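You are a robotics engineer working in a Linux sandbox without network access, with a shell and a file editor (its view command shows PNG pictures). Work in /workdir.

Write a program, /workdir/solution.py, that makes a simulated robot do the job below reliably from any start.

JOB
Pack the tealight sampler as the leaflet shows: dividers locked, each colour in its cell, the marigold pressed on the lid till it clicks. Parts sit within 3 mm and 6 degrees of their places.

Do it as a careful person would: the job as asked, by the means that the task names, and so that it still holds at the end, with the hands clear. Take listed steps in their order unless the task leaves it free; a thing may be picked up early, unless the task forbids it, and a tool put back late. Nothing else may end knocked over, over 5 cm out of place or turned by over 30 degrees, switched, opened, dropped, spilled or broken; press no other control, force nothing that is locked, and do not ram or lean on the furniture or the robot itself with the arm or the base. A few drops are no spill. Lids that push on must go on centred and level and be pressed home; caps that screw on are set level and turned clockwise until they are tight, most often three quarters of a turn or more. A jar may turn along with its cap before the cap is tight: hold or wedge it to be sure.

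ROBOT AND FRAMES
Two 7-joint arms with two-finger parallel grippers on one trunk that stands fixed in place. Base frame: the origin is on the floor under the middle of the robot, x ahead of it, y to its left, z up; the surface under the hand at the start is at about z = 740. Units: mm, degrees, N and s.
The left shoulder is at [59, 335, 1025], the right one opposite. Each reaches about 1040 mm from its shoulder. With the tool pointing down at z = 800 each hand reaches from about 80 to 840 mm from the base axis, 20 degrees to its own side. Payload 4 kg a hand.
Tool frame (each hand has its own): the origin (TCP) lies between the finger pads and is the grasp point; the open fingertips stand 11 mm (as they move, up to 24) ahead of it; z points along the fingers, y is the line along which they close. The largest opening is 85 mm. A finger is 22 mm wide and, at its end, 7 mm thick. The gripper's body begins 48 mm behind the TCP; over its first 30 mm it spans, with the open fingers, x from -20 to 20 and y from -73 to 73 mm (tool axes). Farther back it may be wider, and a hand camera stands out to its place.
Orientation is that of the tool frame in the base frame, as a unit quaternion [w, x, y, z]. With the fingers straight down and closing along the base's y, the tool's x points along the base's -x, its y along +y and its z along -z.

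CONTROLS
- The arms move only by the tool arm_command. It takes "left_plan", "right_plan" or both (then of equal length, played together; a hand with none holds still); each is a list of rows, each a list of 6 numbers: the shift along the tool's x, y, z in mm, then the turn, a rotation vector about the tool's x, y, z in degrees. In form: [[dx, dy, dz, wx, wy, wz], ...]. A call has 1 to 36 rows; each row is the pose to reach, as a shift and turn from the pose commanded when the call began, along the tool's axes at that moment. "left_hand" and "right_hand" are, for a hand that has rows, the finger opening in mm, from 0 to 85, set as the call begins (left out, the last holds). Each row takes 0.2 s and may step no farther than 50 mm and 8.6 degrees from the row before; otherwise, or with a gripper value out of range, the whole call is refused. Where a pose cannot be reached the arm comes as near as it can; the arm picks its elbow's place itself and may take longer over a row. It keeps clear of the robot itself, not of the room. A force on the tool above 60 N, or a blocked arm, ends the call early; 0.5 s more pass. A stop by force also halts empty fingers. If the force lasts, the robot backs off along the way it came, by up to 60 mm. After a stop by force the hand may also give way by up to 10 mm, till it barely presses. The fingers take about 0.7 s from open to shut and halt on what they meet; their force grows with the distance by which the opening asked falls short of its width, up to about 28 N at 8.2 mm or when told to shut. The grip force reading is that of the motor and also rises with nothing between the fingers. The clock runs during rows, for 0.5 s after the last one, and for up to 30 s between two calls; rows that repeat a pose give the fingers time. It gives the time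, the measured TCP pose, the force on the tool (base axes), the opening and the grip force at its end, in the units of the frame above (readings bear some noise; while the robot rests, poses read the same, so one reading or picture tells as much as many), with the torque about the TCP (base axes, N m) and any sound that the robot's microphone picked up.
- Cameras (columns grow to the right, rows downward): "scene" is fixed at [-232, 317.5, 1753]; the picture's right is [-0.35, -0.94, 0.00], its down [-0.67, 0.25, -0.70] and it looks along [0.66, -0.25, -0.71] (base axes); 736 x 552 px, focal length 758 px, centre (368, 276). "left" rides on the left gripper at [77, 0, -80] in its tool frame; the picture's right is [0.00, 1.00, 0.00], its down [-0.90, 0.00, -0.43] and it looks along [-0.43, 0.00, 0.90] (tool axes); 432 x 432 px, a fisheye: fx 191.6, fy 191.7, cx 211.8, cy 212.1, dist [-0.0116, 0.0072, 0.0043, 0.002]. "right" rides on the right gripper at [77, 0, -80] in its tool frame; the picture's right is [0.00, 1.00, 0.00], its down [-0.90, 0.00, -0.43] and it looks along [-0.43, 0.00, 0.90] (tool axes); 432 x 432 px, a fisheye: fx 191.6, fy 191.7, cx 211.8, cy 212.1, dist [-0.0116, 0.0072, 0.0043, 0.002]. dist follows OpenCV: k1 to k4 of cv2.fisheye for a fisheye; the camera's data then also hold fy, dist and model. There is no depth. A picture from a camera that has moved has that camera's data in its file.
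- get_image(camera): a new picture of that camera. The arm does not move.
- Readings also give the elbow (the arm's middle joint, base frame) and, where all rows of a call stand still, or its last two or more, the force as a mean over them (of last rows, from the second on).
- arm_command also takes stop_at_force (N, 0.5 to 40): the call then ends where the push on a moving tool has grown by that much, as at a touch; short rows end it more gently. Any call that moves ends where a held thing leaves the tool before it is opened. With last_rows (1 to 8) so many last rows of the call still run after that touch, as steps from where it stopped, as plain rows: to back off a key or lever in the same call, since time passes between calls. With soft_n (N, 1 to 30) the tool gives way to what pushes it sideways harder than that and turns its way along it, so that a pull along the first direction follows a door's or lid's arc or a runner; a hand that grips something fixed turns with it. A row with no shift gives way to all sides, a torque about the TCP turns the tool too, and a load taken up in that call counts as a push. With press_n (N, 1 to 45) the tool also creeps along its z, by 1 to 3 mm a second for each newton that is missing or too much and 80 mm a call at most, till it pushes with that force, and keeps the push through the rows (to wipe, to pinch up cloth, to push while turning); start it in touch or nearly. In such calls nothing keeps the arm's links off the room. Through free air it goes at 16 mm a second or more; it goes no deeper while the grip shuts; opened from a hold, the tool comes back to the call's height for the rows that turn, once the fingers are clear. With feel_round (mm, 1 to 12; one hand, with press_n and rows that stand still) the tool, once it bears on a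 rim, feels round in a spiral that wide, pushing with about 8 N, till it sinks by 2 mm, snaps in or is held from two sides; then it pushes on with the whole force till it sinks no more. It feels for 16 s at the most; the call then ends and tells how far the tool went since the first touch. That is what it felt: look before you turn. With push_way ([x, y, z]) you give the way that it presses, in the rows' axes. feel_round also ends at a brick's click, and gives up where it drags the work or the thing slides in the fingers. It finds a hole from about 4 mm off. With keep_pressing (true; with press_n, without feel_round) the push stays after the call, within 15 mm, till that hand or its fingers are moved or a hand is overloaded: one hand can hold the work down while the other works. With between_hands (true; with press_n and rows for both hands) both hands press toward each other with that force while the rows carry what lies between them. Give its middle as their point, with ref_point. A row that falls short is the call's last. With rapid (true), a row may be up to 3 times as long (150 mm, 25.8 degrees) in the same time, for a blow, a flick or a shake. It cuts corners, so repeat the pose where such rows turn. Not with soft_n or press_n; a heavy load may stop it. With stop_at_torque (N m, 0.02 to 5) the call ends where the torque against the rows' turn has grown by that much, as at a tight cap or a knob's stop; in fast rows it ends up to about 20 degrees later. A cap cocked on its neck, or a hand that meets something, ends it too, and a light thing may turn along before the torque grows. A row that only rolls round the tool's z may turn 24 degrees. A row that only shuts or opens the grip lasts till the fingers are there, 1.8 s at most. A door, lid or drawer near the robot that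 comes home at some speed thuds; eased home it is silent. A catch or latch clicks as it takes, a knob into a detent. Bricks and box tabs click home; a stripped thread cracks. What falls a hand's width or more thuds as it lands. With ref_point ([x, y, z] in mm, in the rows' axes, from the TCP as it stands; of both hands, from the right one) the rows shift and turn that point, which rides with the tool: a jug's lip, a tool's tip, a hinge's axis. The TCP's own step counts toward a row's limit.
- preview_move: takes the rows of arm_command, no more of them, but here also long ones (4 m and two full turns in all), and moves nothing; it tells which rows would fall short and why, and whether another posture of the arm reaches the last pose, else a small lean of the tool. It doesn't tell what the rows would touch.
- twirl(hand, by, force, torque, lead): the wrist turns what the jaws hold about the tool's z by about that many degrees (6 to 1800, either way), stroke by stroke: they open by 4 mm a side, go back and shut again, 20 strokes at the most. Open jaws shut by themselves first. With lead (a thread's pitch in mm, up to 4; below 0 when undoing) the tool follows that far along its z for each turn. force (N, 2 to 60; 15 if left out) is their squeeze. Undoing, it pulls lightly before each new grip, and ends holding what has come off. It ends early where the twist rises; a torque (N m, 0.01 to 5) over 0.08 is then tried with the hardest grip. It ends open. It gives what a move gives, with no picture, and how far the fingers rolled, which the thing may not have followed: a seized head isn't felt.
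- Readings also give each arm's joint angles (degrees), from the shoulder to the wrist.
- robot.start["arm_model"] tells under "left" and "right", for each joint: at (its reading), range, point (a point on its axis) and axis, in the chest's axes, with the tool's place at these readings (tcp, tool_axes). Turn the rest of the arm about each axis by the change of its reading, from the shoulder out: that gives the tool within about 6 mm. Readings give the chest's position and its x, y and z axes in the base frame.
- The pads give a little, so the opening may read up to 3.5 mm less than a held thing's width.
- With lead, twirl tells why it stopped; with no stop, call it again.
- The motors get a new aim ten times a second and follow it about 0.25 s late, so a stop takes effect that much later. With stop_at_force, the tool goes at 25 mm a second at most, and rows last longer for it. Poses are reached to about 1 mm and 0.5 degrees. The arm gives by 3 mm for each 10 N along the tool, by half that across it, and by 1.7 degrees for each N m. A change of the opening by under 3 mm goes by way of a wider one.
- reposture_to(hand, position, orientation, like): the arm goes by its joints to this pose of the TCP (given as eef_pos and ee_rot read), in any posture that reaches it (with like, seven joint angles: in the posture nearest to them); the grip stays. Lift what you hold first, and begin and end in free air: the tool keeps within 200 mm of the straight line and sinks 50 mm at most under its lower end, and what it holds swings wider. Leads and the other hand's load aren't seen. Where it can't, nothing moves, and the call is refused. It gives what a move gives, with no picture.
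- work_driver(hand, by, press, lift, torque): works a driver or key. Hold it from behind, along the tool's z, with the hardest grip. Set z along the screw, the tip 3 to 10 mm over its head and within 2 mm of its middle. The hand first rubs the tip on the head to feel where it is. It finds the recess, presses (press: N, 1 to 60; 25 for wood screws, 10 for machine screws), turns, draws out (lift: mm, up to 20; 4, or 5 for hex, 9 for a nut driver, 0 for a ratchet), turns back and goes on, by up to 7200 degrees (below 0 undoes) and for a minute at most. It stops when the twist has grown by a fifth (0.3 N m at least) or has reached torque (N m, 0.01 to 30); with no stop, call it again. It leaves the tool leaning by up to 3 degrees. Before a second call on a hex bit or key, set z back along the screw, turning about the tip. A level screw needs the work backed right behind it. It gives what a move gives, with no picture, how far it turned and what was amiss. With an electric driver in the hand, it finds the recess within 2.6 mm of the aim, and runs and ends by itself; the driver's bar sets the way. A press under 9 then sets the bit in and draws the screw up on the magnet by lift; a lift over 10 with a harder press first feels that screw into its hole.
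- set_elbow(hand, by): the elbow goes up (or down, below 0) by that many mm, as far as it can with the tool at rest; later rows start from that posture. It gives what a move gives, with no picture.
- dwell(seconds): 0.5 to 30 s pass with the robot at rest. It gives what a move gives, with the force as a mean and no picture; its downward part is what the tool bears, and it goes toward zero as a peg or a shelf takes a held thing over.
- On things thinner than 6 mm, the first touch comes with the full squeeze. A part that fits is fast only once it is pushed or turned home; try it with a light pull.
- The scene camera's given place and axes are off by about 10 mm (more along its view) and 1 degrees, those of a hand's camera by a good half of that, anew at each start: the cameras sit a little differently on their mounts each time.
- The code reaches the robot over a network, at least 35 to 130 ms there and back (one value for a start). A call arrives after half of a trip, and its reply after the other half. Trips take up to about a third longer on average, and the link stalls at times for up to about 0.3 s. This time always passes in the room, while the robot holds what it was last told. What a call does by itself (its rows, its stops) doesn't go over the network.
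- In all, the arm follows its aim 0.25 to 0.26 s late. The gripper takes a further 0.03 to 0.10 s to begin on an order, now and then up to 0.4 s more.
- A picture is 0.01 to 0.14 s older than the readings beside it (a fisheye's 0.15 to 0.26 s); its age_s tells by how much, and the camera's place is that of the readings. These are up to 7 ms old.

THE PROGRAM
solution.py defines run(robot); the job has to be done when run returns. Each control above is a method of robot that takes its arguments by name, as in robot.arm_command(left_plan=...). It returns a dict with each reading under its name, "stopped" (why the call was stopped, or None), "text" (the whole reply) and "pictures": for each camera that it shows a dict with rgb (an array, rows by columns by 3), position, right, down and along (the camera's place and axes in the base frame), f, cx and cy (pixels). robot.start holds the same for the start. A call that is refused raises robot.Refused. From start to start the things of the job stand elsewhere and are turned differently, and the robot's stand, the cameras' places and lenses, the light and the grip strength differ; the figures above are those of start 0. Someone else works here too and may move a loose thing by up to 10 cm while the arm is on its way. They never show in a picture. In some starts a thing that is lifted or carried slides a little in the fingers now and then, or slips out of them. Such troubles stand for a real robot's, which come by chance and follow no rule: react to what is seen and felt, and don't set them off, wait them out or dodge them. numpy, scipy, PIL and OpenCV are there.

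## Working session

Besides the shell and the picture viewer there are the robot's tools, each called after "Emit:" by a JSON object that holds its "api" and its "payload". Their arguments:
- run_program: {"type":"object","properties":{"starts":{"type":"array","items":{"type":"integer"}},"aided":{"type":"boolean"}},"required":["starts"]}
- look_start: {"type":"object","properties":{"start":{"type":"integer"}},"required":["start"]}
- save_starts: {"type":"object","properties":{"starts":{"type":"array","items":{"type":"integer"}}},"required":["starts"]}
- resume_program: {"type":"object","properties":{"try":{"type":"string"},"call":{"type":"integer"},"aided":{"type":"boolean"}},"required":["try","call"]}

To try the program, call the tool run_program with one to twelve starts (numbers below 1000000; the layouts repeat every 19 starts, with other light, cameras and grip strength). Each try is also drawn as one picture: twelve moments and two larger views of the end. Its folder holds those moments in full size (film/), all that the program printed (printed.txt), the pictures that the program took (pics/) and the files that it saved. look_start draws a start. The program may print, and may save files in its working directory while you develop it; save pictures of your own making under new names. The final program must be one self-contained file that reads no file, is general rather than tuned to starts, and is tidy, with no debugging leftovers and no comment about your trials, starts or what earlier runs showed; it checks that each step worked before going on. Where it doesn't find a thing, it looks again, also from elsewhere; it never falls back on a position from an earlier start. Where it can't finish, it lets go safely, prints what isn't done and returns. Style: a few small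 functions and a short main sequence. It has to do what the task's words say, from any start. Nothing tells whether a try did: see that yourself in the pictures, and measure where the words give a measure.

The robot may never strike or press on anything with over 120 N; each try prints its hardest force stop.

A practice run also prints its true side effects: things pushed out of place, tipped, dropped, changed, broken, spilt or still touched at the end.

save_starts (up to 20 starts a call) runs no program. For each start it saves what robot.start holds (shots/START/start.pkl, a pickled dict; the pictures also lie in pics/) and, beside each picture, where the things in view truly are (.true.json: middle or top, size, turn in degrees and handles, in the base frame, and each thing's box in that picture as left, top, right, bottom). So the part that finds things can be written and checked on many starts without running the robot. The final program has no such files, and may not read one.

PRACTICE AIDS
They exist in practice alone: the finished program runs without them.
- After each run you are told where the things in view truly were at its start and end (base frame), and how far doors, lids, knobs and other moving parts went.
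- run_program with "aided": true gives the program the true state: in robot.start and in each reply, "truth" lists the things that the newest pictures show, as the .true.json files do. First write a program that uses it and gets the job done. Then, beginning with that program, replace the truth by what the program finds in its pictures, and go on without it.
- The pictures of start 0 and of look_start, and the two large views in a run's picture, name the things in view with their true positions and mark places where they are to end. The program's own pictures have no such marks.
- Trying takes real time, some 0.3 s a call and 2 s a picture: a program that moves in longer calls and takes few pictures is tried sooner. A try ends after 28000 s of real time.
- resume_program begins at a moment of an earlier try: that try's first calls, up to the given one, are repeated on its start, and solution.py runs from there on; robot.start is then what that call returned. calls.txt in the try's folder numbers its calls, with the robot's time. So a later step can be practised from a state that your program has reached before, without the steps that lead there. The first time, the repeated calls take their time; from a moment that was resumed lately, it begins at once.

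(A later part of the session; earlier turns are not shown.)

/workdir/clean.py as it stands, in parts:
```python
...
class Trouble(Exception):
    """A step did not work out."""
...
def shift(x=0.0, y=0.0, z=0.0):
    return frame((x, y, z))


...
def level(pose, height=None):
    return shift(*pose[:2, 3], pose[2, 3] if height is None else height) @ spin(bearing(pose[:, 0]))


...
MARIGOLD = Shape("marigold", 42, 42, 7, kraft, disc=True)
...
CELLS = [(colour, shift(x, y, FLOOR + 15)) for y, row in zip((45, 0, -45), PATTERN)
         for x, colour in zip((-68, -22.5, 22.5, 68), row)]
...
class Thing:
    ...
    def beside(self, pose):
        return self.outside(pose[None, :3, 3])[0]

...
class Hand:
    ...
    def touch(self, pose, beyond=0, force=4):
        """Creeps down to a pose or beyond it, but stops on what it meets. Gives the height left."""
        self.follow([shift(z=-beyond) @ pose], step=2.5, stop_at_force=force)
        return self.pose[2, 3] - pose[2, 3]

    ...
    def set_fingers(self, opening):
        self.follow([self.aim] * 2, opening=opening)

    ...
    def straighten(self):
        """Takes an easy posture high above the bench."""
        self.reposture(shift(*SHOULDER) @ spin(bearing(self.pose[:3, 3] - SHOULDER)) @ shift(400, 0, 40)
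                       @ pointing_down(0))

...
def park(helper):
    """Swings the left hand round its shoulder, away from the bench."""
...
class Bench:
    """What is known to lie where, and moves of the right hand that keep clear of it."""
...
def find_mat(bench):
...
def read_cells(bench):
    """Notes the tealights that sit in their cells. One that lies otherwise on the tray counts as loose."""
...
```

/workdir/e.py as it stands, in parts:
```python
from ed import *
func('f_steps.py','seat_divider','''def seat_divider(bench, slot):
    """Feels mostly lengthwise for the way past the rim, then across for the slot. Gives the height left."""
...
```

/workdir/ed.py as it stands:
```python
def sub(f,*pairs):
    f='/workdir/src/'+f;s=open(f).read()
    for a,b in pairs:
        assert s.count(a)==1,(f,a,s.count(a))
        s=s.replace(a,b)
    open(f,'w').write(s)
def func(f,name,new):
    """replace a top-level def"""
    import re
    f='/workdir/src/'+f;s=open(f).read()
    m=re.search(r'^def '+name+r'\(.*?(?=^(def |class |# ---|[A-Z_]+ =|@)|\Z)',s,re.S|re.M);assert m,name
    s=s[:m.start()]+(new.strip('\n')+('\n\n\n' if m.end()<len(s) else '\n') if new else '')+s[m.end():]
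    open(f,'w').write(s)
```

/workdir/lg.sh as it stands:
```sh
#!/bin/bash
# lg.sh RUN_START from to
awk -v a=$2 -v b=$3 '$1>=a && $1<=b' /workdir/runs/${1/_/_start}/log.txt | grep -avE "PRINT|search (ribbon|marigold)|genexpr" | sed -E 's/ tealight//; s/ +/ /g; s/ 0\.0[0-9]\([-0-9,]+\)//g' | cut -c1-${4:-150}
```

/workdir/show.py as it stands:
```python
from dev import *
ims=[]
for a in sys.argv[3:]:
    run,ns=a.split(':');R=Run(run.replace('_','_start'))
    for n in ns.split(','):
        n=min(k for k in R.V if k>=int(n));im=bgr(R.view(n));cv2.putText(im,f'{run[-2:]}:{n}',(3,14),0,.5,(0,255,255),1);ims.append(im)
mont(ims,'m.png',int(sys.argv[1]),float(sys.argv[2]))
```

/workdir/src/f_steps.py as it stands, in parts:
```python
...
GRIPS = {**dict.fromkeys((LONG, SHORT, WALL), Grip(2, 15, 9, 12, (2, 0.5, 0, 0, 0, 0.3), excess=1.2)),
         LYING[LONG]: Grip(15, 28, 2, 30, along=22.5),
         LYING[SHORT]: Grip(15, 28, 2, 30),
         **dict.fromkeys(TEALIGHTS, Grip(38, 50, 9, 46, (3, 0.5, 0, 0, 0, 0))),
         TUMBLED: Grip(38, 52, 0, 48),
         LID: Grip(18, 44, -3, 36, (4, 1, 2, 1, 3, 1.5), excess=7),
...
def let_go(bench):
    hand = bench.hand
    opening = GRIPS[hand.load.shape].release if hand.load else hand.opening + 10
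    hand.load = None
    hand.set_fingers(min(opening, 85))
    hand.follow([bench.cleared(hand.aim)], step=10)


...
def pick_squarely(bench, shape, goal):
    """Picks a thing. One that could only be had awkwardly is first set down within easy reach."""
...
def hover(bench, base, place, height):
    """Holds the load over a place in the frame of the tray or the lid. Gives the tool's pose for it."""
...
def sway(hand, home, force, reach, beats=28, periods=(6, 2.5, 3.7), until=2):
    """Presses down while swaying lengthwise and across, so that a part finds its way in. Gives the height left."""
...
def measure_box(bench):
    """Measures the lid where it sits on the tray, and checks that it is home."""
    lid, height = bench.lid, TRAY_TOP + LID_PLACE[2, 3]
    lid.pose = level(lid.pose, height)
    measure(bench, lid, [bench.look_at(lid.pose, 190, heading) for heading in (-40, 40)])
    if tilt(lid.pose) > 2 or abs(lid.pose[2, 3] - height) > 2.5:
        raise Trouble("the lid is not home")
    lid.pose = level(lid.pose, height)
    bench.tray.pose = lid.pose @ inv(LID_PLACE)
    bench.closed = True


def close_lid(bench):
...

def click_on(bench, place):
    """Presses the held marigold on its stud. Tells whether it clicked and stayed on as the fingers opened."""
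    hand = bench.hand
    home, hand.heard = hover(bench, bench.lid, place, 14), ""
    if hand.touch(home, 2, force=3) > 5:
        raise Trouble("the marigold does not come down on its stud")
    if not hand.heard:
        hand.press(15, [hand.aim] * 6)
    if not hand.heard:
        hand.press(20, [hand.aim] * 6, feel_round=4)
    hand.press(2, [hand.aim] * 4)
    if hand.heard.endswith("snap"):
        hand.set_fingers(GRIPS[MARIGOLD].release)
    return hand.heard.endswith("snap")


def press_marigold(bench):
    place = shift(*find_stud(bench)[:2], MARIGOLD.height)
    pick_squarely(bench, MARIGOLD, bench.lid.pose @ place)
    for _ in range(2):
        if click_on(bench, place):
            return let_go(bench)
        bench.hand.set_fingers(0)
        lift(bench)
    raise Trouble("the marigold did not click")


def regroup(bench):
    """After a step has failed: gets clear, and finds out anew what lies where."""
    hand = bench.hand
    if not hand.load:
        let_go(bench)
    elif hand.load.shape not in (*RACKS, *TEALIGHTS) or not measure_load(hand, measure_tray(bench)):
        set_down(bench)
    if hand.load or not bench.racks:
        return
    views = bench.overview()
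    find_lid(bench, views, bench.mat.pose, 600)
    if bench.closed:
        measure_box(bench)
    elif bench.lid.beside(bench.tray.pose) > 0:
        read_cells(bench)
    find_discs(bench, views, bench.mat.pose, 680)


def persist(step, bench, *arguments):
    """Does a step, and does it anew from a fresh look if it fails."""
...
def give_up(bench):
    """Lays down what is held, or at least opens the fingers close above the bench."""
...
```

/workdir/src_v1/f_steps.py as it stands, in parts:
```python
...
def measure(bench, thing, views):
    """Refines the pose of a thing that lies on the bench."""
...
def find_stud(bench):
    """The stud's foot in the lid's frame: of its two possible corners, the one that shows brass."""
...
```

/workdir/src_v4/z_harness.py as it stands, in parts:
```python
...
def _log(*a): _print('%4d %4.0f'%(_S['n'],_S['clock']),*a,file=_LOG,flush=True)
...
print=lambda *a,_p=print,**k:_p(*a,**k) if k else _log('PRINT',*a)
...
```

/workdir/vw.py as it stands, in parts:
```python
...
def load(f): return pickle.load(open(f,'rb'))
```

```bash
cd /workdir && cat cl.py; c(){ echo "-- $1"; python3 cl.py $1 $2 $3 | sed "s/'right_plan': \[[^]]*\]//; s/'push_way': \[[^]]*\]//; s/arm_co//" | cut -c1-150; }; c 038_59 398 406; c 038_68 405 411; c 038_86 389 395; c 038_76 381 387; c 038_73 386 404; c 038_74 461 474; c 038_65 178 196
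```

```text
from dev import *
R=Run(sys.argv[1].replace('_','_start'))
for n,name,kw,r in R.D['calls']:
    if int(sys.argv[2])<=n<=int(sys.argv[3]):
        print(n,name[:6],{k:(np.round(v,1).tolist() if k.endswith('plan') else v) for k,v in kw.items() if k in('right_plan','left_plan','right_hand','left_hand','stop_at_force','press_n','hand')},r.get('right_eef_pos'),'gap',r.get('right_finger_gap'),'F',r.get('right_force'),(r.get('stopped') or '')[:40])
-- 038_59
398  {} [383.3, -483.6, 880.1] gap 40.8 F [-0.2, -0.9, -0.1] 
399 get_im {} None gap None F None 
400  {} [488.5, -514.9, 809.9] gap 40.8 F [-0.4, 0.5, 0.6] 
401  {} [488.5, -514.9, 810.0] gap 40.8 F [-0.2, 0.3, 0.4] 
402  {'stop_at_force': 3, } [487.3, -515.1, 794.5] gap 40.8 F [-0.4, -0.9, 0.3] 
403  {'press_n': 15, } [487.9, -514.9, 793.0] gap 40.8 F [-2.4, 0.1, 14.7] 
404  {'press_n': 2, } [487.8, -514.7, 793.2] gap 40.8 F [0.9, -1.6, 2.9] 
405  {'right_hand': 0.0, } [487.8, -514.6, 793.2] gap 40.8 F [1.8, -0.3, 3.2] 
406  {} [486.8, -514.3, 810.2] gap 40.8 F [-0.5, 0.0, 0.0] 
-- 038_68
405 get_im {} None gap None F None 
406  {} [774.3, -57.7, 813.0] gap 41.1 F [0.1, 0.2, 0.2] 
407  {} [775.4, -55.4, 810.3] gap 41.1 F [0.0, -0.5, -0.2] 
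408  {'stop_at_force': 3, } [775.3, -54.7, 796.0] gap 41.1 F [-0.5, 1.0, 1.1] 
409  {'press_n': 15, } [775.7, -54.8, 795.1] gap 41.1 F [-4.5, -1.5, 14.9] 
410  {'press_n': 2, } [776.0, -54.6, 795.7] gap 41.1 F [1.9, 0.0, 3.5] 
411  {'right_hand': 0.0, } [776.0, -54.6, 795.7] gap 41.1 F [0.4, 0.4, 3.2] 
-- 038_86
389 get_im {} None gap None F None 
390  {} [465.9, 54.1, 809.1] gap 39.7 F [-0.1, 0.5, -0.1] 
391  {} [465.0, 54.4, 809.2] gap 39.7 F [1.2, 0.1, 0.1] 
392  {'stop_at_force': 3, } [464.9, 54.3, 793.6] gap 39.7 F [-0.3, -0.5, 0.9] 
393  {'press_n': 15, } [465.3, 55.0, 792.8] gap 39.7 F [-3.6, -3.3, 13.9] 
394  {'press_n': 2, } [465.6, 55.2, 793.4] gap 39.7 F [-0.7, -0.6, 3.1] 
395  {'right_hand': 0.0, } [465.7, 55.2, 793.4] gap 39.7 F [-1.0, -1.3, 2.5] 
-- 038_76
381  {} [639.3, -57.8, 809.8] gap 40.6 F [0.0, -1.1, 0.8] 
382  {} [639.3, -57.8, 809.7] gap 40.6 F [-1.3, 0.6, 0.0] 
383  {'stop_at_force': 3, } [639.8, -58.5, 794.2] gap 40.6 F [1.3, 1.9, 1.6] 
384  {'press_n': 15, } [640.1, -58.2, 793.1] gap 40.6 F [-2.7, -0.3, 15.3] 
385  {'press_n': 20, } [639.6, -61.9, 793.3] gap 40.6 F [-0.5, 0.8, 2.5] stopped in row 6 (right hand): it sank a
386  {'press_n': 2, } [639.5, -62.0, 793.5] gap 40.6 F [-0.1, 0.5, 1.8] 
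387  {'right_hand': 0.0, } [639.5, -62.0, 793.5] gap 40.6 F [0.4, 0.9, 1.7] 
-- 038_73
386  {'press_n': 20, } [664.6, -27.0, 795.2] gap 40.3 F [1.0, -0.7, 17.0] 
387  {'press_n': 2, } [660.5, -28.7, 795.6] gap 40.3 F [2.6, 1.9, 3.4] 
388  {'right_hand': 0.0, } [660.3, -28.8, 795.6] gap 40.3 F [1.8, 1.6, 3.8] 
389  {} [657.5, -31.5, 809.7] gap 40.3 F [-1.1, 0.2, -0.3] 
390 set_el {'hand': 'right'} [657.4, -31.6, 809.4] gap 40.3 F [0.4, 0.5, -1.4] 
391  {} [664.3, -27.8, 813.3] gap 40.3 F [0.1, -0.3, -0.2] 
392 get_im {} None gap None F None 
393 set_el {'hand': 'right'} [664.4, -27.8, 813.6] gap 40.3 F [-0.3, -0.5, 0.3] 
394  {} [665.3, -20.5, 880.2] gap 40.3 F [-0.2, -0.8, 0.4] 
395 get_im {} None gap None F None 
396  {} [702.8, -112.0, 879.5] gap 40.3 F [0.3, 0.8, -0.8] 
397 get_im {} None gap None F None 
398  {} [630.3, 91.5, 806.2] gap 40.3 F [-5.6, -2.4, 19.2] 
399 dwell {} [631.3, 92.7, 806.3] gap 40.3 F [-4.8, -1.5, 17.9] 
400  {} [630.9, 89.2, 809.8] gap 40.3 F [-0.3, 0.2, 0.6] 
401 repost {'hand': 'right'} [382.6, -93.4, 1065.0] gap 40.3 F [1.0, 0.1, -0.2] 
402  {} [631.7, 88.0, 805.5] gap 40.3 F [-5.1, -3.9, 18.9] 
403 dwell {} [632.3, 88.8, 805.6] gap 40.3 F [-4.4, -2.6, 17.6] 
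404  {} [631.2, 86.7, 810.6] gap 40.3 F [0.4, 0.3, 0.4] 
-- 038_74
461  {'press_n': 20, } [780.5, -107.6, 794.6] gap 39.6 F [3.7, 0.1, 16.8] 
462  {'press_n': 2, } [774.9, -109.6, 795.2] gap 39.6 F [4.3, 0.2, 5.6] 
463  {'right_hand': 0.0, } [774.7, -109.6, 795.2] gap 39.6 F [3.2, 0.7, 4.9] 
464  {} [770.7, -110.6, 808.2] gap 39.6 F [-0.5, 0.6, -1.3] 
465  {} [779.7, -108.3, 811.7] gap 39.6 F [0.0, -0.4, 0.7] 
466 get_im {} None gap None F None 
467  {} [779.8, -108.3, 810.3] gap 39.6 F [-0.9, -0.3, 0.7] 
468  {'stop_at_force': 3, } [779.0, -108.7, 801.6] gap 39.6 F [-0.5, -1.1, 0.4] stopped in row 7 (right hand): the force
469  {'press_n': 15, } [780.6, -107.9, 800.3] gap 39.6 F [-4.2, -1.6, 14.4] 
470  {'press_n': 20, } [775.4, -114.4, 797.9] gap 39.6 F [-1.1, -0.3, 3.0] stopped in row 6 (right hand): it sank a
471  {'press_n': 2, } [775.8, -114.4, 797.8] gap 39.6 F [0.6, 0.4, 1.9] 
472  {'right_hand': 0.0, } [775.7, -114.4, 797.8] gap 39.6 F [-0.5, -0.3, 3.2] 
473  {} [775.3, -115.4, 815.1] gap 39.6 F [0.6, -0.6, -0.4] 
474  {} [631.0, 52.8, 789.5] gap 39.6 F [-0.2, 0.2, 0.7] 
-- 038_65
178  {'right_hand': 10.0, } [767.6, 127.6, 808.0] gap 10.1 F [-0.5, 0.1, -1.1] 
179  {'stop_at_force': 2, } [763.4, 128.0, 794.4] gap 10.1 F [-0.1, 0.8, 0.4] stopped in row 7 (right hand): the force
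180  {'press_n': 2, } [765.6, 130.8, 794.4] gap 10.1 F [0.0, 0.3, 3.0] 
181  {} [765.6, 130.1, 809.7] gap 10.1 F [-0.3, -0.4, 0.7] 
182  {'right_hand': 85.0, } [638.5, 59.9, 874.7] gap 85.0 F [0.2, -0.4, -0.9] 
183 dwell {} [638.7, 59.8, 874.6] gap 85.0 F [-0.9, 0.3, 0.3] 
184 get_im {} None gap None F None 
185  {'right_hand': 10.0, } [765.3, 126.5, 805.6] gap 10.0 F [-0.9, 0.8, -0.6] 
186  {'stop_at_force': 2, } [764.8, 126.8, 794.6] gap 10.0 F [-1.0, -0.6, 0.9] stopped in row 7 (right hand): the force
187  {'press_n': 2, } [767.9, 128.5, 794.3] gap 10.0 F [0.0, -0.6, 2.2] 
188  {} [767.5, 128.1, 812.3] gap 10.0 F [-0.2, -0.1, -0.5] 
189  {'right_hand': 85.0, } [639.4, 57.4, 871.0] gap 85.2 F [0.0, -0.6, -0.3] 
190 get_im {} None gap None F None 
191  {'right_hand': 10.0, } [763.0, 128.2, 806.8] gap 10.3 F [-1.4, -0.5, 0.3] 
192  {'stop_at_force': 2, } [765.8, 128.9, 794.4] gap 10.3 F [-0.4, -0.2, 1.4] stopped in row 7 (right hand): the force
193  {'press_n': 2, } [767.5, 130.4, 794.6] gap 10.3 F [-0.7, 0.1, 2.4] 
194  {} [766.9, 131.0, 810.8] gap 10.3 F [-0.2, -0.6, -0.2] 
195  {'right_hand': 85.0, } [639.9, 56.8, 871.9] gap 85.2 F [-0.2, -1.1, 1.4] 
196 get_im {} None gap None F None 
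```

```bash
cd /workdir && ./lg.sh 038_65 172 197 | cut -c1-150; grep -ah "touch 2" runs/038*/log.txt | awk '{printf "%s ",$6}'; echo; ./lg.sh 038_68 13 24 | cut -c1-190; ./lg.sh 038_86 133 140 | cut -c1-170; python3 show.py 3 1 038_65:177,184,196
```

```text
 173 382 touch 2 left 1.7 stopped err [ 1.5 0.5 -1.1 0.2 0.2 0.4] gap 9.1 q [-4 42 5 38 -2]
 177 386 fit measure_tray tray q1.00 [698 96 769 -7 0] d [ 0.2 0.5 -0. ] vs true [-0.1 0.5 1. ] yaw 0.2 tilt 0 
 177 386 fit read_cells rose q0.97 [769 130 766 -7 0] d [-1.6 -2.2] vs true [131.9 -17.7 -0.1] yaw 0.0 tilt 0 
 177 386 fit read_cells rose q0.77 [637 149 766 -7 0] d [0.8 0.8] vs true [-0.4 1. -0.1] yaw 0.0 tilt 0 
 179 391 touch 2 left 1.8 stopped err [-0.5 -1.1 -2.4 0.1 -0.1 -0.2] gap 10.1 q [-4 42 5 39 -2]
 184 398 fit measure_tray tray q0.96 [698 95 769 -7 0] d [-0.2 -0.3 0. ] vs true [-0.3 0.3 1. ] yaw 0.3 tilt 0 
 184 398 fit read_cells rose q0.99 [768 130 766 -7 0] d [-2.7 -2.5] vs true [130.5 -18.1 -0.1] yaw 0.0 tilt 0 
 184 398 fit read_cells rose q0.80 [636 149 766 -7 0] d [0.9 0.8] vs true [-0.6 0.6 -0.1] yaw 0.0 tilt 0 
 186 403 touch 2 left 2.0 stopped err [ 1.2 1.1 -1.6 0.1 0. -0.1] gap 10.0 q [-4 43 4 38 -1]
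 190 408 fit measure_tray tray q0.99 [698 95 769 -7 0] d [-0. -0.1 -0. ] vs true [-0.3 0.2 1. ] yaw 0.3 tilt 0 
 190 408 fit read_cells rose q0.98 [768 130 766 -7 0] d [-2.1 -1.7] vs true [131.2 -17.6 -0.1] yaw 0.0 tilt 0 
 190 408 fit read_cells rose q0.80 [636 148 766 -7 0] d [0.9 0.8] vs true [-0.6 0.5 -0.1] yaw 0.0 tilt 0 
 192 414 touch 2 left 1.8 stopped err [ 2. -0. -0.9 -0. -0.1 -0.2] gap 10.3 q [-4 41 4 40 -1]
 196 419 fit measure_tray tray q0.97 [698 95 769 -7 0] d [-0.1 -0.1 -0.1] vs true [-0.5 0.1 1. ] yaw 0.2 tilt 0 
 196 419 fit read_cells rose q0.97 [768 131 766 -7 0] d [-2. -0.6] vs true [131.3 -16.6 -0.1] yaw 0.0 tilt 0 
 196 419 fit read_cells rose q0.86 [636 148 766 -7 0] d [1. 0.6] vs true [-0.6 0.3 -0.1] yaw 0.0 tilt 0 
 196 419 NOTE nudged [-2.3 -2.3] [-2. -0.6] 25
 196 419 STEP fill_cell 8
 196 419 PICK rose
 196 419 plan lean 5 skew 0 span 673 effort 0.0
2.1 2.0 2.1 2.2 1.7 1.8 2.0 1.8 2.1 1.8 2.1 2.2 1.7 2.0 2.0 2.2 
 23 63 fit calibrate tray q0.01 [733 -53 769 153 0] d [-5.8 -5. 0.7 -0.1] vs true [49.3 9.7 1. ] yaw 1.9 tilt 0 [-2.78, 0.69, -13.19, 0.04, 0.55, 0.03
 23 63 fit calibrate tray q0.01 [733 -53 770 153 0] d [ 0.1 -0. 0.9 0.1] vs true [49.3 9.8 1.2] yaw 2.0 tilt 0 [-2.8, 0.89, -13.97, 0.06, 0.56, -0.03,
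 23 63 fit calibrate tray q0.01 [733 -53 770 153 0] d [ 0. -0. 0.8 0. ] vs true [49.3 9.8 1.2] yaw 2.0 tilt 0 [-2.78, 0.83, -14.2, 0.05, 0.56, -0.05, 
 23 63 TROUBLE the views of the tray do not agree [28 68 16 19 5 97 82]
 134 291 fit measure_tray tray q1.00 [506 -5 769 90 0] d [ 0.2 0.1 -0.1] vs true [-0. 0. 0.5] yaw -0.0 tilt 0 
 134 291 fit read_cells rose q0.98 [460 -72 766 90 0] d [1.2 1. ] vs true [-0.1 0.2 -0.6] yaw 0.0 tilt 0 
 134 291 STEP fill_cell 3
 134 291 PICK rose
 134 291 plan lean 0 skew 0 span 693 effort 0.0
 137 297 fit take_tealight rose q0.99 [319 311 763 0 0] d [ 0.5 -1. ] vs true [-44.1 -58.7 -0.5] yaw 0.0 tilt 0 
 137 297 plan lean 0 skew 0 span 694 effort 0.0
 139 299 fit measure_disc rose q0.00 [319 311 763 0 0] d [ 0. -0.] vs true [-44.1 -58.7 -0.5] yaw 0.0 tilt 0 
 139 299 TROUBLE the rose is not where it was [ 64 68 -14 38 13 75 -33]
```

```bash
cd /workdir && python3 - <<'E'
from ed import *
import re
s=open('src/f_steps.py').read()
a=s.index('def click_on');b=s.index('def regroup')
s=s[:a]+'''def press_marigold(bench):
    """Presses lightly at first: a marigold forced on askew clicks, but pops off again as it is let go."""
    hand = bench.hand
    close_lid(bench)
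    place = shift(*find_stud(bench)[:2], MARIGOLD.height)
    pick_squarely(bench, MARIGOLD, bench.lid.pose @ place)
    home, hand.heard = hover(bench, bench.lid, place, 14), ""
    if hand.touch(home, 2, force=3) > 5:
        raise Trouble("the marigold does not come down on its stud")
    for force in (2.5, 4, 8):
        if not hand.heard.endswith("snap"):
            sway(hand, home, force, (2.5, 2.5), until=1)
        if hand.heard.endswith("snap"):
            hand.set_fingers(GRIPS[MARIGOLD].release)
        if hand.heard.endswith("snap"):
            return let_go(bench)
        hand.set_fingers(0)
    raise Trouble("the marigold did not click")


'''+s[b:]
open('src/f_steps.py','w').write(s)
sub('f_steps.py',
("    lid.pose = level(lid.pose, height)\n    measure(","    lid.pose, bench.closed = level(lid.pose, height), False\n    measure("),
("""    hand = bench.hand
    if len(bench.filled) < len(CELLS):""","""    hand = bench.hand
    if bench.closed:
        return
    if len(bench.filled) < len(CELLS):"""),
("""    if bench.closed:
        measure_box(bench)
    elif bench.lid.beside(bench.tray.pose) > 0:
        read_cells(bench)
""","""    if bench.closed or bench.lid.beside(bench.tray.pose) < 0:
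        with suppress(Trouble):
            measure_box(bench)
    else:
        read_cells(bench)
"""))
E
sed -n '/^def measure_box/,$p' src/f_steps.py
```

```text
def measure_box(bench):
    """Measures the lid where it sits on the tray, and checks that it is home."""
    lid, height = bench.lid, TRAY_TOP + LID_PLACE[2, 3]
    lid.pose, bench.closed = level(lid.pose, height), False
    measure(bench, lid, [bench.look_at(lid.pose, 190, heading) for heading in (-40, 40)])
    if tilt(lid.pose) > 2 or abs(lid.pose[2, 3] - height) > 2.5:
        raise Trouble("the lid is not home")
    lid.pose = level(lid.pose, height)
    bench.tray.pose = lid.pose @ inv(LID_PLACE)
    bench.closed = True


def close_lid(bench):
    hand = bench.hand
    if bench.closed:
        return
    if len(bench.filled) < len(CELLS):
        raise Trouble("the cells are not filled as the leaflet shows")
    if not hand.load:
        pick_squarely(bench, LID, bench.tray.pose @ LID_PLACE)
    home = hover(bench, bench.tray, LID_PLACE, 22)
    if sway(hand, home, 2.5, (3.2, 2.5)) > 11 or abs(sway(hand, home, 15, (1, 1), beats=12)) > 4:
        raise Trouble("the lid does not go on")
    let_go(bench)
    bench.lid.pose = bench.tray.pose @ LID_PLACE
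    measure_box(bench)


def press_marigold(bench):
    """Presses lightly at first: a marigold forced on askew clicks, but pops off again as it is let go."""
    hand = bench.hand
    close_lid(bench)
    place = shift(*find_stud(bench)[:2], MARIGOLD.height)
    pick_squarely(bench, MARIGOLD, bench.lid.pose @ place)
    home, hand.heard = hover(bench, bench.lid, place, 14), ""
    if hand.touch(home, 2, force=3) > 5:
        raise Trouble("the marigold does not come down on its stud")
    for force in (2.5, 4, 8):
        if not hand.heard.endswith("snap"):
            sway(hand, home, force, (2.5, 2.5), until=1)
        if hand.heard.endswith("snap"):
            hand.set_fingers(GRIPS[MARIGOLD].release)
        if hand.heard.endswith("snap"):
            return let_go(bench)
        hand.set_fingers(0)
    raise Trouble("the marigold did not click")


def regroup(bench):
    """After a step has failed: gets clear, and finds out anew what lies where."""
    hand = bench.hand
    if not hand.load:
        let_go(bench)
    elif hand.load.shape not in (*RACKS, *TEALIGHTS) or not measure_load(hand, measure_tray(bench)):
        set_down(bench)
    if hand.load or not bench.racks:
        return
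    views = bench.overview()
    find_lid(bench, views, bench.mat.pose, 600)
    if bench.closed or bench.lid.beside(bench.tray.pose) < 0:
        with suppress(Trouble):
            measure_box(bench)
    else:
        read_cells(bench)
    find_discs(bench, views, bench.mat.pose, 680)


def persist(step, bench, *arguments):
    """Does a step, and does it anew from a fresh look if it fails."""
    for attempt in range(6):
        try:
            if attempt:
                regroup(bench)
            step(bench, *arguments)
            bench.hand.lost = None
            return
        except (Trouble, bench.robot.Refused) as trouble:
            print(f"Trouble: {trouble}")
    raise Trouble(step.__name__)


def give_up(bench):
    """Lays down what is held, or at least opens the fingers close above the bench."""
    try:
        if bench.hand.load:
            set_down(bench)
        let_go(bench)
    except (Trouble, bench.robot.Refused) as trouble:
        print(f"Trouble: {trouble}")
        bench.hand.load = None
        bench.hand.set_fingers(85)


def run(robot):
    bench = Bench(robot)
    try:
        park(bench.helper)
        find_mat(bench)
        bench.hand.straighten()
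        persist(survey, bench)
        persist(draw_tray_near, bench)
        for shape, slots in SLOTS.items():
            for slot in slots:
                persist(lock_divider, bench, shape, slot)
        for index in sorted(range(len(CELLS)), key=lambda index: TEALIGHTS.index(CELLS[index][0])):
            persist(fill_cell, bench, index)
        persist(close_lid, bench)
        persist(press_marigold, bench)
        persist(measure_box, bench)
        print("Done.")
    except Trouble as trouble:
        print(f"Not done: {trouble}, and the steps after it")
        give_up(bench)
```

```bash
cd /workdir && python3 - <<'E'
from ed import *
sub('f_steps.py',("Presses lightly at first: a marigold forced on askew clicks, but pops off again as it is let go.","Feels for the stud with a growing push, until the marigold clicks and stays on as the fingers open."))
E
cat > x12.py <<'E'
_hover=hover;_first=[1]
def hover(bench,base,place,height):
    if bench.hand.load.shape is MARIGOLD and _first:
        _first.pop();a=rng.random()*6.28;r=rng.choice([2.0,2.5,3.0,3.5]);_log('NOTE offset',r,round(a,1))
        place=shift(r*np.cos(a),r*np.sin(a))@place
    return _hover(bench,base,place,height)
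def _run(robot):
    global rng,read_cells
    bench = Bench(robot)
    rng=np.random.default_rng(int(abs(robot.start['right_eef_pos'][0]*1000+robot.start['right_eef_pos'][2]*10)))
    try:
        park(bench.helper);find_mat(bench);bench.hand.straighten()
        persist(survey, bench);persist(draw_tray_near, bench)
        read_cells=measure_tray
        bench.filled=dict.fromkeys(range(12))
        persist(close_lid, bench);persist(press_marigold, bench);persist(measure_box,bench);print("Done.")
    except Trouble as trouble:
        print(f"Not done: {trouble}");give_up(bench)
E
./build.sh x12.py
```

```text
1489 clean.py
```

Emit:
{"api": "run_program", "payload": {"starts": [62,63,69,70,75,64,65,68,73,74], "aided": true}}

```text
start 62: the program ran to its end; ended at 182 s after 74 calls; force stops 0; side effects: none; picture: runs/039_start62/film.png
truly, at the start (base frame, mm): sampler tray middle [460.0, -433.0, 758.0], turned 13.0 degrees; long divider middle [284.0, -450.0, 760.0], turned -90.0 degrees; long divider middle [324.0, -450.0, 760.0], turned -90.0 degrees; short divider middle [319.0, -623.0, 760.0], turned 0.0 degrees; short divider middle [319.0, -665.0, 760.0], turned 0.0 degrees; short divider middle [319.0, -707.0, 760.0], turned 0.0 degrees; rose tealight middle [425.0, -218.0, 756.0], turned -4.0 degrees; lavender tealight middle [354.0, -137.0, 756.0], turned 149.0 degrees; mint tealight middle [517.0, -308.0, 756.0], turned -116.0 degrees; rose tealight middle [460.0, -54.0, 755.0], turned 34.0 degrees; lavender tealight middle [448.0, -277.0, 756.0], turned -58.0 degrees; mint tealight middle [530.0, -79.0, 756.0], turned 83.0 degrees; mint tealight middle [648.0, -107.0, 748.0], turned -10.0 degrees; lavender tealight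 middle [217.0, -333.0, 753.0], turned 125.0 degrees; rose tealight middle [259.0, -88.0, 756.0], turned 61.0 degrees; mint tealight middle [287.0, -319.0, 756.0], turned -18.0 degrees
truly, at the end (base frame, mm): sampler tray middle [457.0, -433.0, 758.0], turned 11.0 degrees; long divider middle [284.0, -450.0, 760.0], turned -90.0 degrees; long divider middle [324.0, -450.0, 760.0], turned -90.0 degrees; short divider middle [319.0, -623.0, 760.0], turned 0.0 degrees; short divider middle [319.0, -665.0, 760.0], turned 0.0 degrees; short divider middle [319.0, -707.0, 760.0], turned 0.0 degrees; rose tealight middle [425.0, -218.0, 756.0], turned -4.0 degrees; lavender tealight middle [354.0, -137.0, 756.0], turned 149.0 degrees; mint tealight middle [517.0, -308.0, 756.0], turned -116.0 degrees; rose tealight middle [460.0, -54.0, 755.0], turned 34.0 degrees; lavender tealight middle [448.0, -277.0, 756.0], turned -58.0 degrees; mint tealight middle [530.0, -79.0, 756.0], turned 83.0 degrees; mint tealight middle [648.0, -107.0, 748.0], turned -10.0 degrees; lavender tealight middle [217.0, -333.0, 753.0], turned 125.0 degrees; rose tealight middle [259.0, -88.0, 756.0], turned 61.0 degrees; mint tealight middle [287.0, -319.0, 756.0], turned -18.0 degrees

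start 63: the program ran to its end; ended at 171 s after 70 calls; force stops 0; side effects: none; picture: runs/039_start63/film.png
truly, at the start (base frame, mm): sampler tray middle [454.0, -400.0, 758.0], turned -90.0 degrees; long divider middle [284.0, -400.0, 760.0], turned -90.0 degrees; long divider middle [324.0, -400.0, 760.0], turned -90.0 degrees; short divider middle [319.0, -573.0, 760.0], turned 0.0 degrees; short divider middle [319.0, -615.0, 760.0], turned 0.0 degrees; short divider middle [319.0, -657.0, 760.0], turned 0.0 degrees; rose tealight middle [569.0, -36.0, 756.0], turned -18.0 degrees; lavender tealight middle [375.0, -192.0, 756.0], turned -164.0 degrees; mint tealight middle [565.0, -147.0, 756.0], turned -180.0 degrees; rose tealight middle [506.0, -237.0, 756.0], turned -86.0 degrees; lavender tealight middle [263.0, -263.0, 756.0], turned -164.0 degrees; mint tealight middle [393.0, -250.0, 756.0], turned -177.0 degrees; mint tealight middle [232.0, -41.0, 756.0], turned 61.0 degrees; lavender tealight middle [557.0, -350.0, 756.0], turned -84.0 degrees; rose tealight middle [455.0, -16.0, 756.0], turned -19.0 degrees; mint tealight middle [318.0, -36.0, 756.0], turned -3.0 degrees
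truly, at the end (base frame, mm): sampler tray middle [455.0, -398.0, 758.0], turned -89.0 degrees; long divider middle [284.0, -400.0, 760.0], turned -90.0 degrees; long divider middle [324.0, -400.0, 760.0], turned -90.0 degrees; short divider middle [319.0, -573.0, 760.0], turned 0.0 degrees; short divider middle [319.0, -615.0, 760.0], turned 0.0 degrees; short divider middle [319.0, -657.0, 760.0], turned 0.0 degrees; rose tealight middle [569.0, -36.0, 756.0], turned -18.0 degrees; lavender tealight middle [375.0, -192.0, 756.0], turned -164.0 degrees; mint tealight middle [565.0, -147.0, 756.0], turned -180.0 degrees; rose tealight middle [506.0, -237.0, 756.0], turned -86.0 degrees; lavender tealight middle [263.0, -263.0, 756.0], turned -164.0 degrees; mint tealight middle [393.0, -250.0, 756.0], turned -177.0 degrees; mint tealight middle [232.0, -41.0, 756.0], turned 62.0 degrees; lavender tealight middle [557.0, -350.0, 756.0], turned -84.0 degrees; rose tealight middle [455.0, -16.0, 756.0], turned -19.0 degrees; mint tealight middle [318.0, -36.0, 756.0], turned -3.0 degrees

start 69: the program ran to its end; ended at 207 s after 85 calls; force stops 0; side effects: none; picture: runs/039_start69/film.png
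truly, at the start (base frame, mm): sampler tray middle [514.0, -357.0, 758.0], turned 3.0 degrees; long divider middle [334.0, -400.0, 760.0], turned -90.0 degrees; long divider middle [374.0, -400.0, 760.0], turned -90.0 degrees; short divider middle [369.0, -573.0, 760.0], turned 0.0 degrees; short divider middle [369.0, -615.0, 760.0], turned 0.0 degrees; short divider middle [369.0, -657.0, 760.0], turned 0.0 degrees; rose tealight middle [637.0, -142.0, 754.0], turned -92.0 degrees; lavender tealight middle [399.0, -1.0, 754.0], turned 134.0 degrees; mint tealight middle [536.0, -200.0, 756.0], turned 8.0 degrees; rose tealight middle [482.0, -33.0, 756.0], turned 105.0 degrees; lavender tealight middle [431.0, -245.0, 756.0], turned 174.0 degrees; mint tealight middle [601.0, -501.0, 756.0], turned -10.0 degrees; mint tealight middle [369.0, -70.0, 756.0], turned 161.0 degrees; lavender tealight middle [285.0, -377.0, 756.0], turned 167.0 degrees; rose tealight middle [284.0, -209.0, 756.0], turned -8.0 degrees; mint tealight middle [344.0, -172.0, 756.0], turned -90.0 degrees
truly, at the end (base frame, mm): sampler tray middle [516.0, -356.0, 758.0], turned 4.0 degrees; long divider middle [334.0, -400.0, 760.0], turned -90.0 degrees; long divider middle [374.0, -400.0, 760.0], turned -90.0 degrees; short divider middle [369.0, -573.0, 760.0], turned 0.0 degrees; short divider middle [369.0, -615.0, 760.0], turned 0.0 degrees; short divider middle [369.0, -657.0, 760.0], turned 0.0 degrees; rose tealight middle [637.0, -142.0, 754.0], turned -92.0 degrees; lavender tealight middle [399.0, -1.0, 754.0], turned 134.0 degrees; mint tealight middle [536.0, -200.0, 756.0], turned 8.0 degrees; rose tealight middle [482.0, -33.0, 756.0], turned 105.0 degrees; lavender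 tealight middle [431.0, -245.0, 756.0], turned 174.0 degrees; mint tealight middle [601.0, -501.0, 756.0], turned -10.0 degrees; mint tealight middle [369.0, -70.0, 756.0], turned 161.0 degrees; lavender tealight middle [285.0, -377.0, 756.0], turned 167.0 degrees; rose tealight middle [284.0, -209.0, 756.0], turned -8.0 degrees; mint tealight middle [344.0, -172.0, 756.0], turned -91.0 degrees

start 70: the program ran to its end; ended at 241 s after 106 calls; force stops 0; side effects: none; picture: runs/039_start70/film.png
truly, at the start (base frame, mm): sampler tray middle [479.0, -499.0, 758.0], turned 4.0 degrees; long divider middle [280.0, -450.0, 760.0], turned -90.0 degrees; long divider middle [320.0, -451.0, 760.0], turned -90.0 degrees; short divider middle [314.0, -624.0, 760.0], turned 0.0 degrees; short divider middle [313.0, -666.0, 760.0], turned 0.0 degrees; short divider middle [313.0, -708.0, 760.0], turned 0.0 degrees; rose tealight middle [379.0, -100.0, 756.0], turned -169.0 degrees; lavender tealight middle [513.0, -379.0, 756.0], turned 168.0 degrees; mint tealight middle [446.0, -63.0, 756.0], turned 90.0 degrees; rose tealight middle [428.0, -168.0, 756.0], turned 171.0 degrees; lavender tealight middle [506.0, -219.0, 756.0], turned -147.0 degrees; mint tealight middle [223.0, -148.0, 755.0], turned -148.0 degrees; mint tealight middle [529.0, -71.0, 756.0], turned -17.0 degrees; lavender tealight middle [380.0, -339.0, 756.0], turned 68.0 degrees; rose tealight middle [271.0, -84.0, 756.0], turned 27.0 degrees; mint tealight middle [304.0, -578.0, 756.0], turned 163.0 degrees
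truly, at the end (base frame, mm): sampler tray middle [479.0, -498.0, 758.0], turned 3.0 degrees; long divider middle [280.0, -450.0, 760.0], turned -90.0 degrees; long divider middle [320.0, -451.0, 760.0], turned -90.0 degrees; short divider middle [314.0, -624.0, 760.0], turned 0.0 degrees; short divider middle [313.0, -666.0, 760.0], turned 0.0 degrees; short divider middle [313.0, -708.0, 760.0], turned 0.0 degrees; rose tealight middle [379.0, -100.0, 756.0], turned -169.0 degrees; lavender tealight middle [513.0, -379.0, 756.0], turned 168.0 degrees; mint tealight middle [446.0, -64.0, 756.0], turned 90.0 degrees; rose tealight middle [428.0, -168.0, 756.0], turned 171.0 degrees; lavender tealight middle [506.0, -219.0, 756.0], turned -147.0 degrees; mint tealight middle [223.0, -148.0, 755.0], turned -148.0 degrees; mint tealight middle [529.0, -71.0, 756.0], turned -17.0 degrees; lavender tealight middle [380.0, -339.0, 756.0], turned 68.0 degrees; rose tealight middle [271.0, -84.0, 756.0], turned 27.0 degrees; mint tealight middle [304.0, -578.0, 756.0], turned 163.0 degrees

start 75: the program ran to its end; ended at 182 s after 71 calls; force stops 0; side effects: none; picture: runs/039_start75/film.png
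truly, at the start (base frame, mm): sampler tray middle [490.0, -477.0, 758.0], turned 97.0 degrees; long divider middle [334.0, -450.0, 760.0], turned -90.0 degrees; long divider middle [374.0, -450.0, 760.0], turned -90.0 degrees; short divider middle [369.0, -623.0, 760.0], turned 0.0 degrees; short divider middle [369.0, -665.0, 760.0], turned 0.0 degrees; short divider middle [369.0, -707.0, 760.0], turned 0.0 degrees; rose tealight middle [583.0, -253.0, 756.0], turned 72.0 degrees; lavender tealight middle [626.0, -85.0, 756.0], turned -91.0 degrees; mint tealight middle [580.0, -152.0, 756.0], turned 94.0 degrees; rose tealight middle [480.0, -312.0, 756.0], turned 79.0 degrees; lavender tealight middle [644.0, -157.0, 753.0], turned 125.0 degrees; mint tealight middle [271.0, -284.0, 754.0], turned 67.0 degrees; mint tealight middle [494.0, -241.0, 756.0], turned -100.0 degrees; lavender tealight middle [275.0, -155.0, 756.0], turned 140.0 degrees; rose tealight middle [346.0, -172.0, 756.0], turned 125.0 degrees; mint tealight middle [513.0, -182.0, 756.0], turned -177.0 degrees
truly, at the end (base frame, mm): sampler tray middle [491.0, -473.0, 758.0], turned 97.0 degrees; long divider middle [334.0, -450.0, 760.0], turned -90.0 degrees; long divider middle [374.0, -450.0, 760.0], turned -90.0 degrees; short divider middle [369.0, -623.0, 760.0], turned 0.0 degrees; short divider middle [369.0, -665.0, 760.0], turned 0.0 degrees; short divider middle [369.0, -707.0, 760.0], turned 0.0 degrees; rose tealight middle [583.0, -253.0, 756.0], turned 72.0 degrees; lavender tealight middle [626.0, -85.0, 756.0], turned -91.0 degrees; mint tealight middle [580.0, -152.0, 756.0], turned 94.0 degrees; rose tealight middle [480.0, -312.0, 756.0], turned 79.0 degrees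; lavender tealight middle [644.0, -157.0, 753.0], turned 125.0 degrees; mint tealight middle [271.0, -284.0, 754.0], turned 67.0 degrees; mint tealight middle [494.0, -241.0, 756.0], turned -100.0 degrees; lavender tealight middle [275.0, -155.0, 755.0], turned 140.0 degrees; rose tealight middle [346.0, -172.0, 756.0], turned 125.0 degrees; mint tealight middle [513.0, -182.0, 756.0], turned -177.0 degrees

start 64: the program ran to its end; ended at 266 s after 111 calls; force stops 0; side effects: none; picture: runs/039_start64/film.png
truly, at the start (base frame, mm): sampler tray middle [694.0, 35.0, 758.0], turned 50.0 degrees; long divider middle [590.0, -117.0, 760.0], turned -45.0 degrees; long divider middle [618.0, -89.0, 760.0], turned -45.0 degrees; short divider middle [737.0, -215.0, 760.0], turned 45.0 degrees; short divider middle [767.0, -245.0, 760.0], turned 45.0 degrees; short divider middle [796.0, -274.0, 760.0], turned 45.0 degrees; rose tealight middle [481.0, -98.0, 754.0], turned 41.0 degrees; lavender tealight middle [302.0, 134.0, 756.0], turned -168.0 degrees; mint tealight middle [582.0, 295.0, 756.0], turned 125.0 degrees; rose tealight middle [619.0, 233.0, 756.0], turned 37.0 degrees; lavender tealight middle [530.0, 50.0, 756.0], turned -131.0 degrees; mint tealight middle [483.0, 87.0, 756.0], turned 14.0 degrees; mint tealight middle [533.0, 334.0, 756.0], turned -139.0 degrees; lavender tealight middle [340.0, 57.0, 756.0], turned 136.0 degrees; rose tealight middle [423.0, 275.0, 755.0], turned -126.0 degrees; mint tealight middle [500.0, -32.0, 756.0], turned -131.0 degrees
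truly, at the end (base frame, mm): sampler tray middle [686.0, 31.0, 758.0], turned 65.0 degrees; long divider middle [590.0, -117.0, 760.0], turned -45.0 degrees; long divider middle [618.0, -89.0, 760.0], turned -45.0 degrees; short divider middle [737.0, -215.0, 760.0], turned 45.0 degrees; short divider middle [767.0, -245.0, 760.0], turned 45.0 degrees; short divider middle [796.0, -274.0, 760.0], turned 45.0 degrees; rose tealight middle [481.0, -98.0, 754.0], turned 41.0 degrees; lavender tealight middle [302.0, 134.0, 756.0], turned -168.0 degrees; mint tealight middle [582.0, 295.0, 756.0], turned 125.0 degrees; rose tealight middle [619.0, 233.0, 756.0], turned 37.0 degrees; lavender tealight middle [530.0, 50.0, 756.0], turned -131.0 degrees; mint tealight middle [483.0, 87.0, 756.0], turned 14.0 degrees; mint tealight middle [533.0, 334.0, 756.0], turned -139.0 degrees; lavender tealight middle [340.0, 57.0, 756.0], turned 136.0 degrees; rose tealight middle [423.0, 276.0, 755.0], turned -126.0 degrees; mint tealight middle [500.0, -32.0, 756.0], turned -131.0 degrees

start 65: the program ran to its end; ended at 335 s after 138 calls; force stops 0; side effects: none; picture: runs/039_start65/film.png
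truly, at the start (base frame, mm): sampler tray middle [713.0, 64.0, 758.0], turned 13.0 degrees; long divider middle [582.0, -45.0, 760.0], turned -44.0 degrees; long divider middle [609.0, -16.0, 760.0], turned -44.0 degrees; short divider middle [731.0, -140.0, 760.0], turned 46.0 degrees; short divider middle [761.0, -169.0, 760.0], turned 46.0 degrees; short divider middle [791.0, -198.0, 760.0], turned 46.0 degrees; rose tealight middle [378.0, 285.0, 756.0], turned -152.0 degrees; lavender tealight middle [466.0, 75.0, 756.0], turned 105.0 degrees; mint tealight middle [586.0, 246.0, 756.0], turned -51.0 degrees; rose tealight middle [446.0, 371.0, 756.0], turned -111.0 degrees; lavender tealight middle [512.0, 220.0, 756.0], turned 49.0 degrees; mint tealight middle [599.0, 333.0, 756.0], turned -139.0 degrees; mint tealight middle [655.0, 220.0, 756.0], turned 101.0 degrees; lavender tealight middle [396.0, 105.0, 756.0], turned -101.0 degrees; rose tealight middle [460.0, 253.0, 756.0], turned -170.0 degrees; mint tealight middle [521.0, 112.0, 756.0], turned -37.0 degrees
truly, at the end (base frame, mm): sampler tray middle [692.0, 93.0, 758.0], turned -6.0 degrees; long divider middle [582.0, -45.0, 760.0], turned -44.0 degrees; long divider middle [610.0, -16.0, 760.0], turned -44.0 degrees; short divider middle [731.0, -140.0, 760.0], turned 46.0 degrees; short divider middle [761.0, -169.0, 760.0], turned 46.0 degrees; short divider middle [791.0, -198.0, 760.0], turned 46.0 degrees; rose tealight middle [378.0, 285.0, 756.0], turned -152.0 degrees; lavender tealight middle [466.0, 75.0, 756.0], turned 105.0 degrees; mint tealight middle [586.0, 246.0, 756.0], turned -51.0 degrees; rose tealight middle [446.0, 371.0, 756.0], turned -111.0 degrees; lavender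 tealight middle [512.0, 220.0, 756.0], turned 49.0 degrees; mint tealight middle [599.0, 333.0, 756.0], turned -139.0 degrees; mint tealight middle [655.0, 220.0, 756.0], turned 101.0 degrees; lavender tealight middle [396.0, 105.0, 756.0], turned -101.0 degrees; rose tealight middle [460.0, 253.0, 756.0], turned -170.0 degrees; mint tealight middle [521.0, 112.0, 756.0], turned -37.0 degrees

start 68: the program ran to its end; ended at 198 s after 85 calls; force stops 0; side effects: none; picture: runs/039_start68/film.png
truly, at the start (base frame, mm): sampler tray middle [733.0, -53.0, 758.0], turned -27.0 degrees; long divider middle [590.0, -188.0, 760.0], turned -45.0 degrees; long divider middle [618.0, -160.0, 760.0], turned -45.0 degrees; short divider middle [737.0, -286.0, 760.0], turned 45.0 degrees; short divider middle [767.0, -315.0, 760.0], turned 45.0 degrees; short divider middle [796.0, -345.0, 760.0], turned 45.0 degrees; rose tealight middle [475.0, 16.0, 756.0], turned 16.0 degrees; lavender tealight middle [398.0, 183.0, 754.0], turned 117.0 degrees; mint tealight middle [559.0, 153.0, 756.0], turned -37.0 degrees; rose tealight middle [668.0, 128.0, 756.0], turned 143.0 degrees; lavender tealight middle [605.0, 64.0, 756.0], turned 88.0 degrees; mint tealight middle [549.0, -238.0, 754.0], turned 107.0 degrees; mint tealight middle [393.0, 65.0, 756.0], turned 143.0 degrees; lavender tealight middle [601.0, -288.0, 754.0], turned 106.0 degrees; rose tealight middle [626.0, 213.0, 753.0], turned -106.0 degrees; mint tealight middle [421.0, -91.0, 756.0], turned 167.0 degrees
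truly, at the end (base frame, mm): sampler tray middle [737.0, -51.0, 758.0], turned -26.0 degrees; long divider middle [590.0, -188.0, 760.0], turned -45.0 degrees; long divider middle [618.0, -160.0, 760.0], turned -45.0 degrees; short divider middle [737.0, -287.0, 760.0], turned 45.0 degrees; short divider middle [766.0, -315.0, 760.0], turned 45.0 degrees; short divider middle [795.0, -347.0, 760.0], turned 45.0 degrees; rose tealight middle [475.0, 16.0, 756.0], turned 16.0 degrees; lavender tealight middle [397.0, 183.0, 754.0], turned 117.0 degrees; mint tealight middle [559.0, 153.0, 756.0], turned -37.0 degrees; rose tealight middle [668.0, 128.0, 756.0], turned 143.0 degrees; lavender tealight middle [605.0, 64.0, 756.0], turned 88.0 degrees; mint tealight middle [549.0, -238.0, 754.0], turned 107.0 degrees; mint tealight middle [393.0, 65.0, 756.0], turned 143.0 degrees; lavender tealight middle [601.0, -288.0, 754.0], turned 106.0 degrees; rose tealight middle [626.0, 213.0, 753.0], turned -106.0 degrees; mint tealight middle [421.0, -91.0, 756.0], turned 167.0 degrees

start 73: the program ran to its end; ended at 260 s after 116 calls; force stops 0; side effects: none; picture: runs/039_start73/film.png
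truly, at the start (base frame, mm): sampler tray middle [733.0, -42.0, 758.0], turned 138.0 degrees; long divider middle [590.0, -188.0, 760.0], turned -45.0 degrees; long divider middle [618.0, -160.0, 760.0], turned -45.0 degrees; short divider middle [737.0, -286.0, 760.0], turned 45.0 degrees; short divider middle [767.0, -315.0, 760.0], turned 45.0 degrees; short divider middle [796.0, -345.0, 760.0], turned 45.0 degrees; rose tealight middle [414.0, 175.0, 756.0], turned -28.0 degrees; lavender tealight middle [600.0, -69.0, 756.0], turned 104.0 degrees; mint tealight middle [570.0, 295.0, 748.0], turned -123.0 degrees; rose tealight middle [653.0, 105.0, 756.0], turned -13.0 degrees; lavender tealight middle [465.0, 235.0, 756.0], turned 49.0 degrees; mint tealight middle [485.0, 154.0, 756.0], turned -138.0 degrees; mint tealight middle [523.0, -216.0, 753.0], turned 48.0 degrees; lavender tealight middle [613.0, 47.0, 756.0], turned -58.0 degrees; rose tealight middle [532.0, 92.0, 756.0], turned 98.0 degrees; mint tealight middle [584.0, 124.0, 756.0], turned -48.0 degrees
truly, at the end (base frame, mm): sampler tray middle [733.0, -41.0, 758.0], turned 139.0 degrees; long divider middle [590.0, -188.0, 760.0], turned -45.0 degrees; long divider middle [618.0, -160.0, 760.0], turned -45.0 degrees; short divider middle [737.0, -286.0, 760.0], turned 45.0 degrees; short divider middle [767.0, -315.0, 760.0], turned 45.0 degrees; short divider middle [796.0, -345.0, 760.0], turned 45.0 degrees; rose tealight middle [414.0, 175.0, 756.0], turned -28.0 degrees; lavender tealight middle [600.0, -69.0, 756.0], turned 104.0 degrees; mint tealight middle [570.0, 295.0, 748.0], turned -123.0 degrees; rose tealight middle [653.0, 105.0, 756.0], turned -13.0 degrees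; lavender tealight middle [465.0, 235.0, 756.0], turned 49.0 degrees; mint tealight middle [485.0, 154.0, 756.0], turned -138.0 degrees; mint tealight middle [523.0, -216.0, 753.0], turned 48.0 degrees; lavender tealight middle [613.0, 47.0, 756.0], turned -58.0 degrees; rose tealight middle [532.0, 92.0, 756.0], turned 98.0 degrees; mint tealight middle [584.0, 124.0, 756.0], turned -48.0 degrees

start 74: the program ran to its end; ended at 265 s after 111 calls; force stops 0; side effects: none; picture: runs/039_start74/film.png
truly, at the start (base frame, mm): sampler tray middle [743.0, -71.0, 758.0], turned 125.0 degrees; long divider middle [590.0, -188.0, 760.0], turned -45.0 degrees; long divider middle [618.0, -160.0, 760.0], turned -45.0 degrees; short divider middle [737.0, -286.0, 760.0], turned 45.0 degrees; short divider middle [767.0, -315.0, 760.0], turned 45.0 degrees; short divider middle [796.0, -345.0, 760.0], turned 45.0 degrees; rose tealight middle [582.0, 77.0, 756.0], turned -105.0 degrees; lavender tealight middle [506.0, 135.0, 756.0], turned 71.0 degrees; mint tealight middle [484.0, 255.0, 756.0], turned -107.0 degrees; rose tealight middle [314.0, 33.0, 756.0], turned -139.0 degrees; lavender tealight middle [662.0, 120.0, 756.0], turned 117.0 degrees; mint tealight middle [544.0, -26.0, 756.0], turned -84.0 degrees; mint tealight middle [425.0, -108.0, 755.0], turned 164.0 degrees; lavender tealight middle [512.0, -197.0, 755.0], turned 69.0 degrees; rose tealight middle [457.0, -17.0, 756.0], turned 91.0 degrees; mint tealight middle [404.0, 165.0, 756.0], turned -110.0 degrees
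truly, at the end (base frame, mm): sampler tray middle [709.0, -85.0, 758.0], turned 133.0 degrees; long divider middle [590.0, -188.0, 760.0], turned -45.0 degrees; long divider middle [618.0, -160.0, 760.0], turned -45.0 degrees; short divider middle [737.0, -286.0, 760.0], turned 45.0 degrees; short divider middle [767.0, -315.0, 760.0], turned 45.0 degrees; short divider middle [796.0, -345.0, 760.0], turned 45.0 degrees; rose tealight middle [582.0, 77.0, 756.0], turned -105.0 degrees; lavender tealight middle [506.0, 135.0, 756.0], turned 71.0 degrees; mint tealight middle [484.0, 255.0, 756.0], turned -107.0 degrees; rose tealight middle [314.0, 33.0, 756.0], turned -139.0 degrees; lavender tealight middle [662.0, 120.0, 756.0], turned 117.0 degrees; mint tealight middle [544.0, -26.0, 756.0], turned -84.0 degrees; mint tealight middle [425.0, -108.0, 755.0], turned 164.0 degrees; lavender tealight middle [512.0, -198.0, 754.0], turned 69.0 degrees; rose tealight middle [457.0, -17.0, 756.0], turned 91.0 degrees; mint tealight middle [405.0, 165.0, 756.0], turned -110.0 degrees
```

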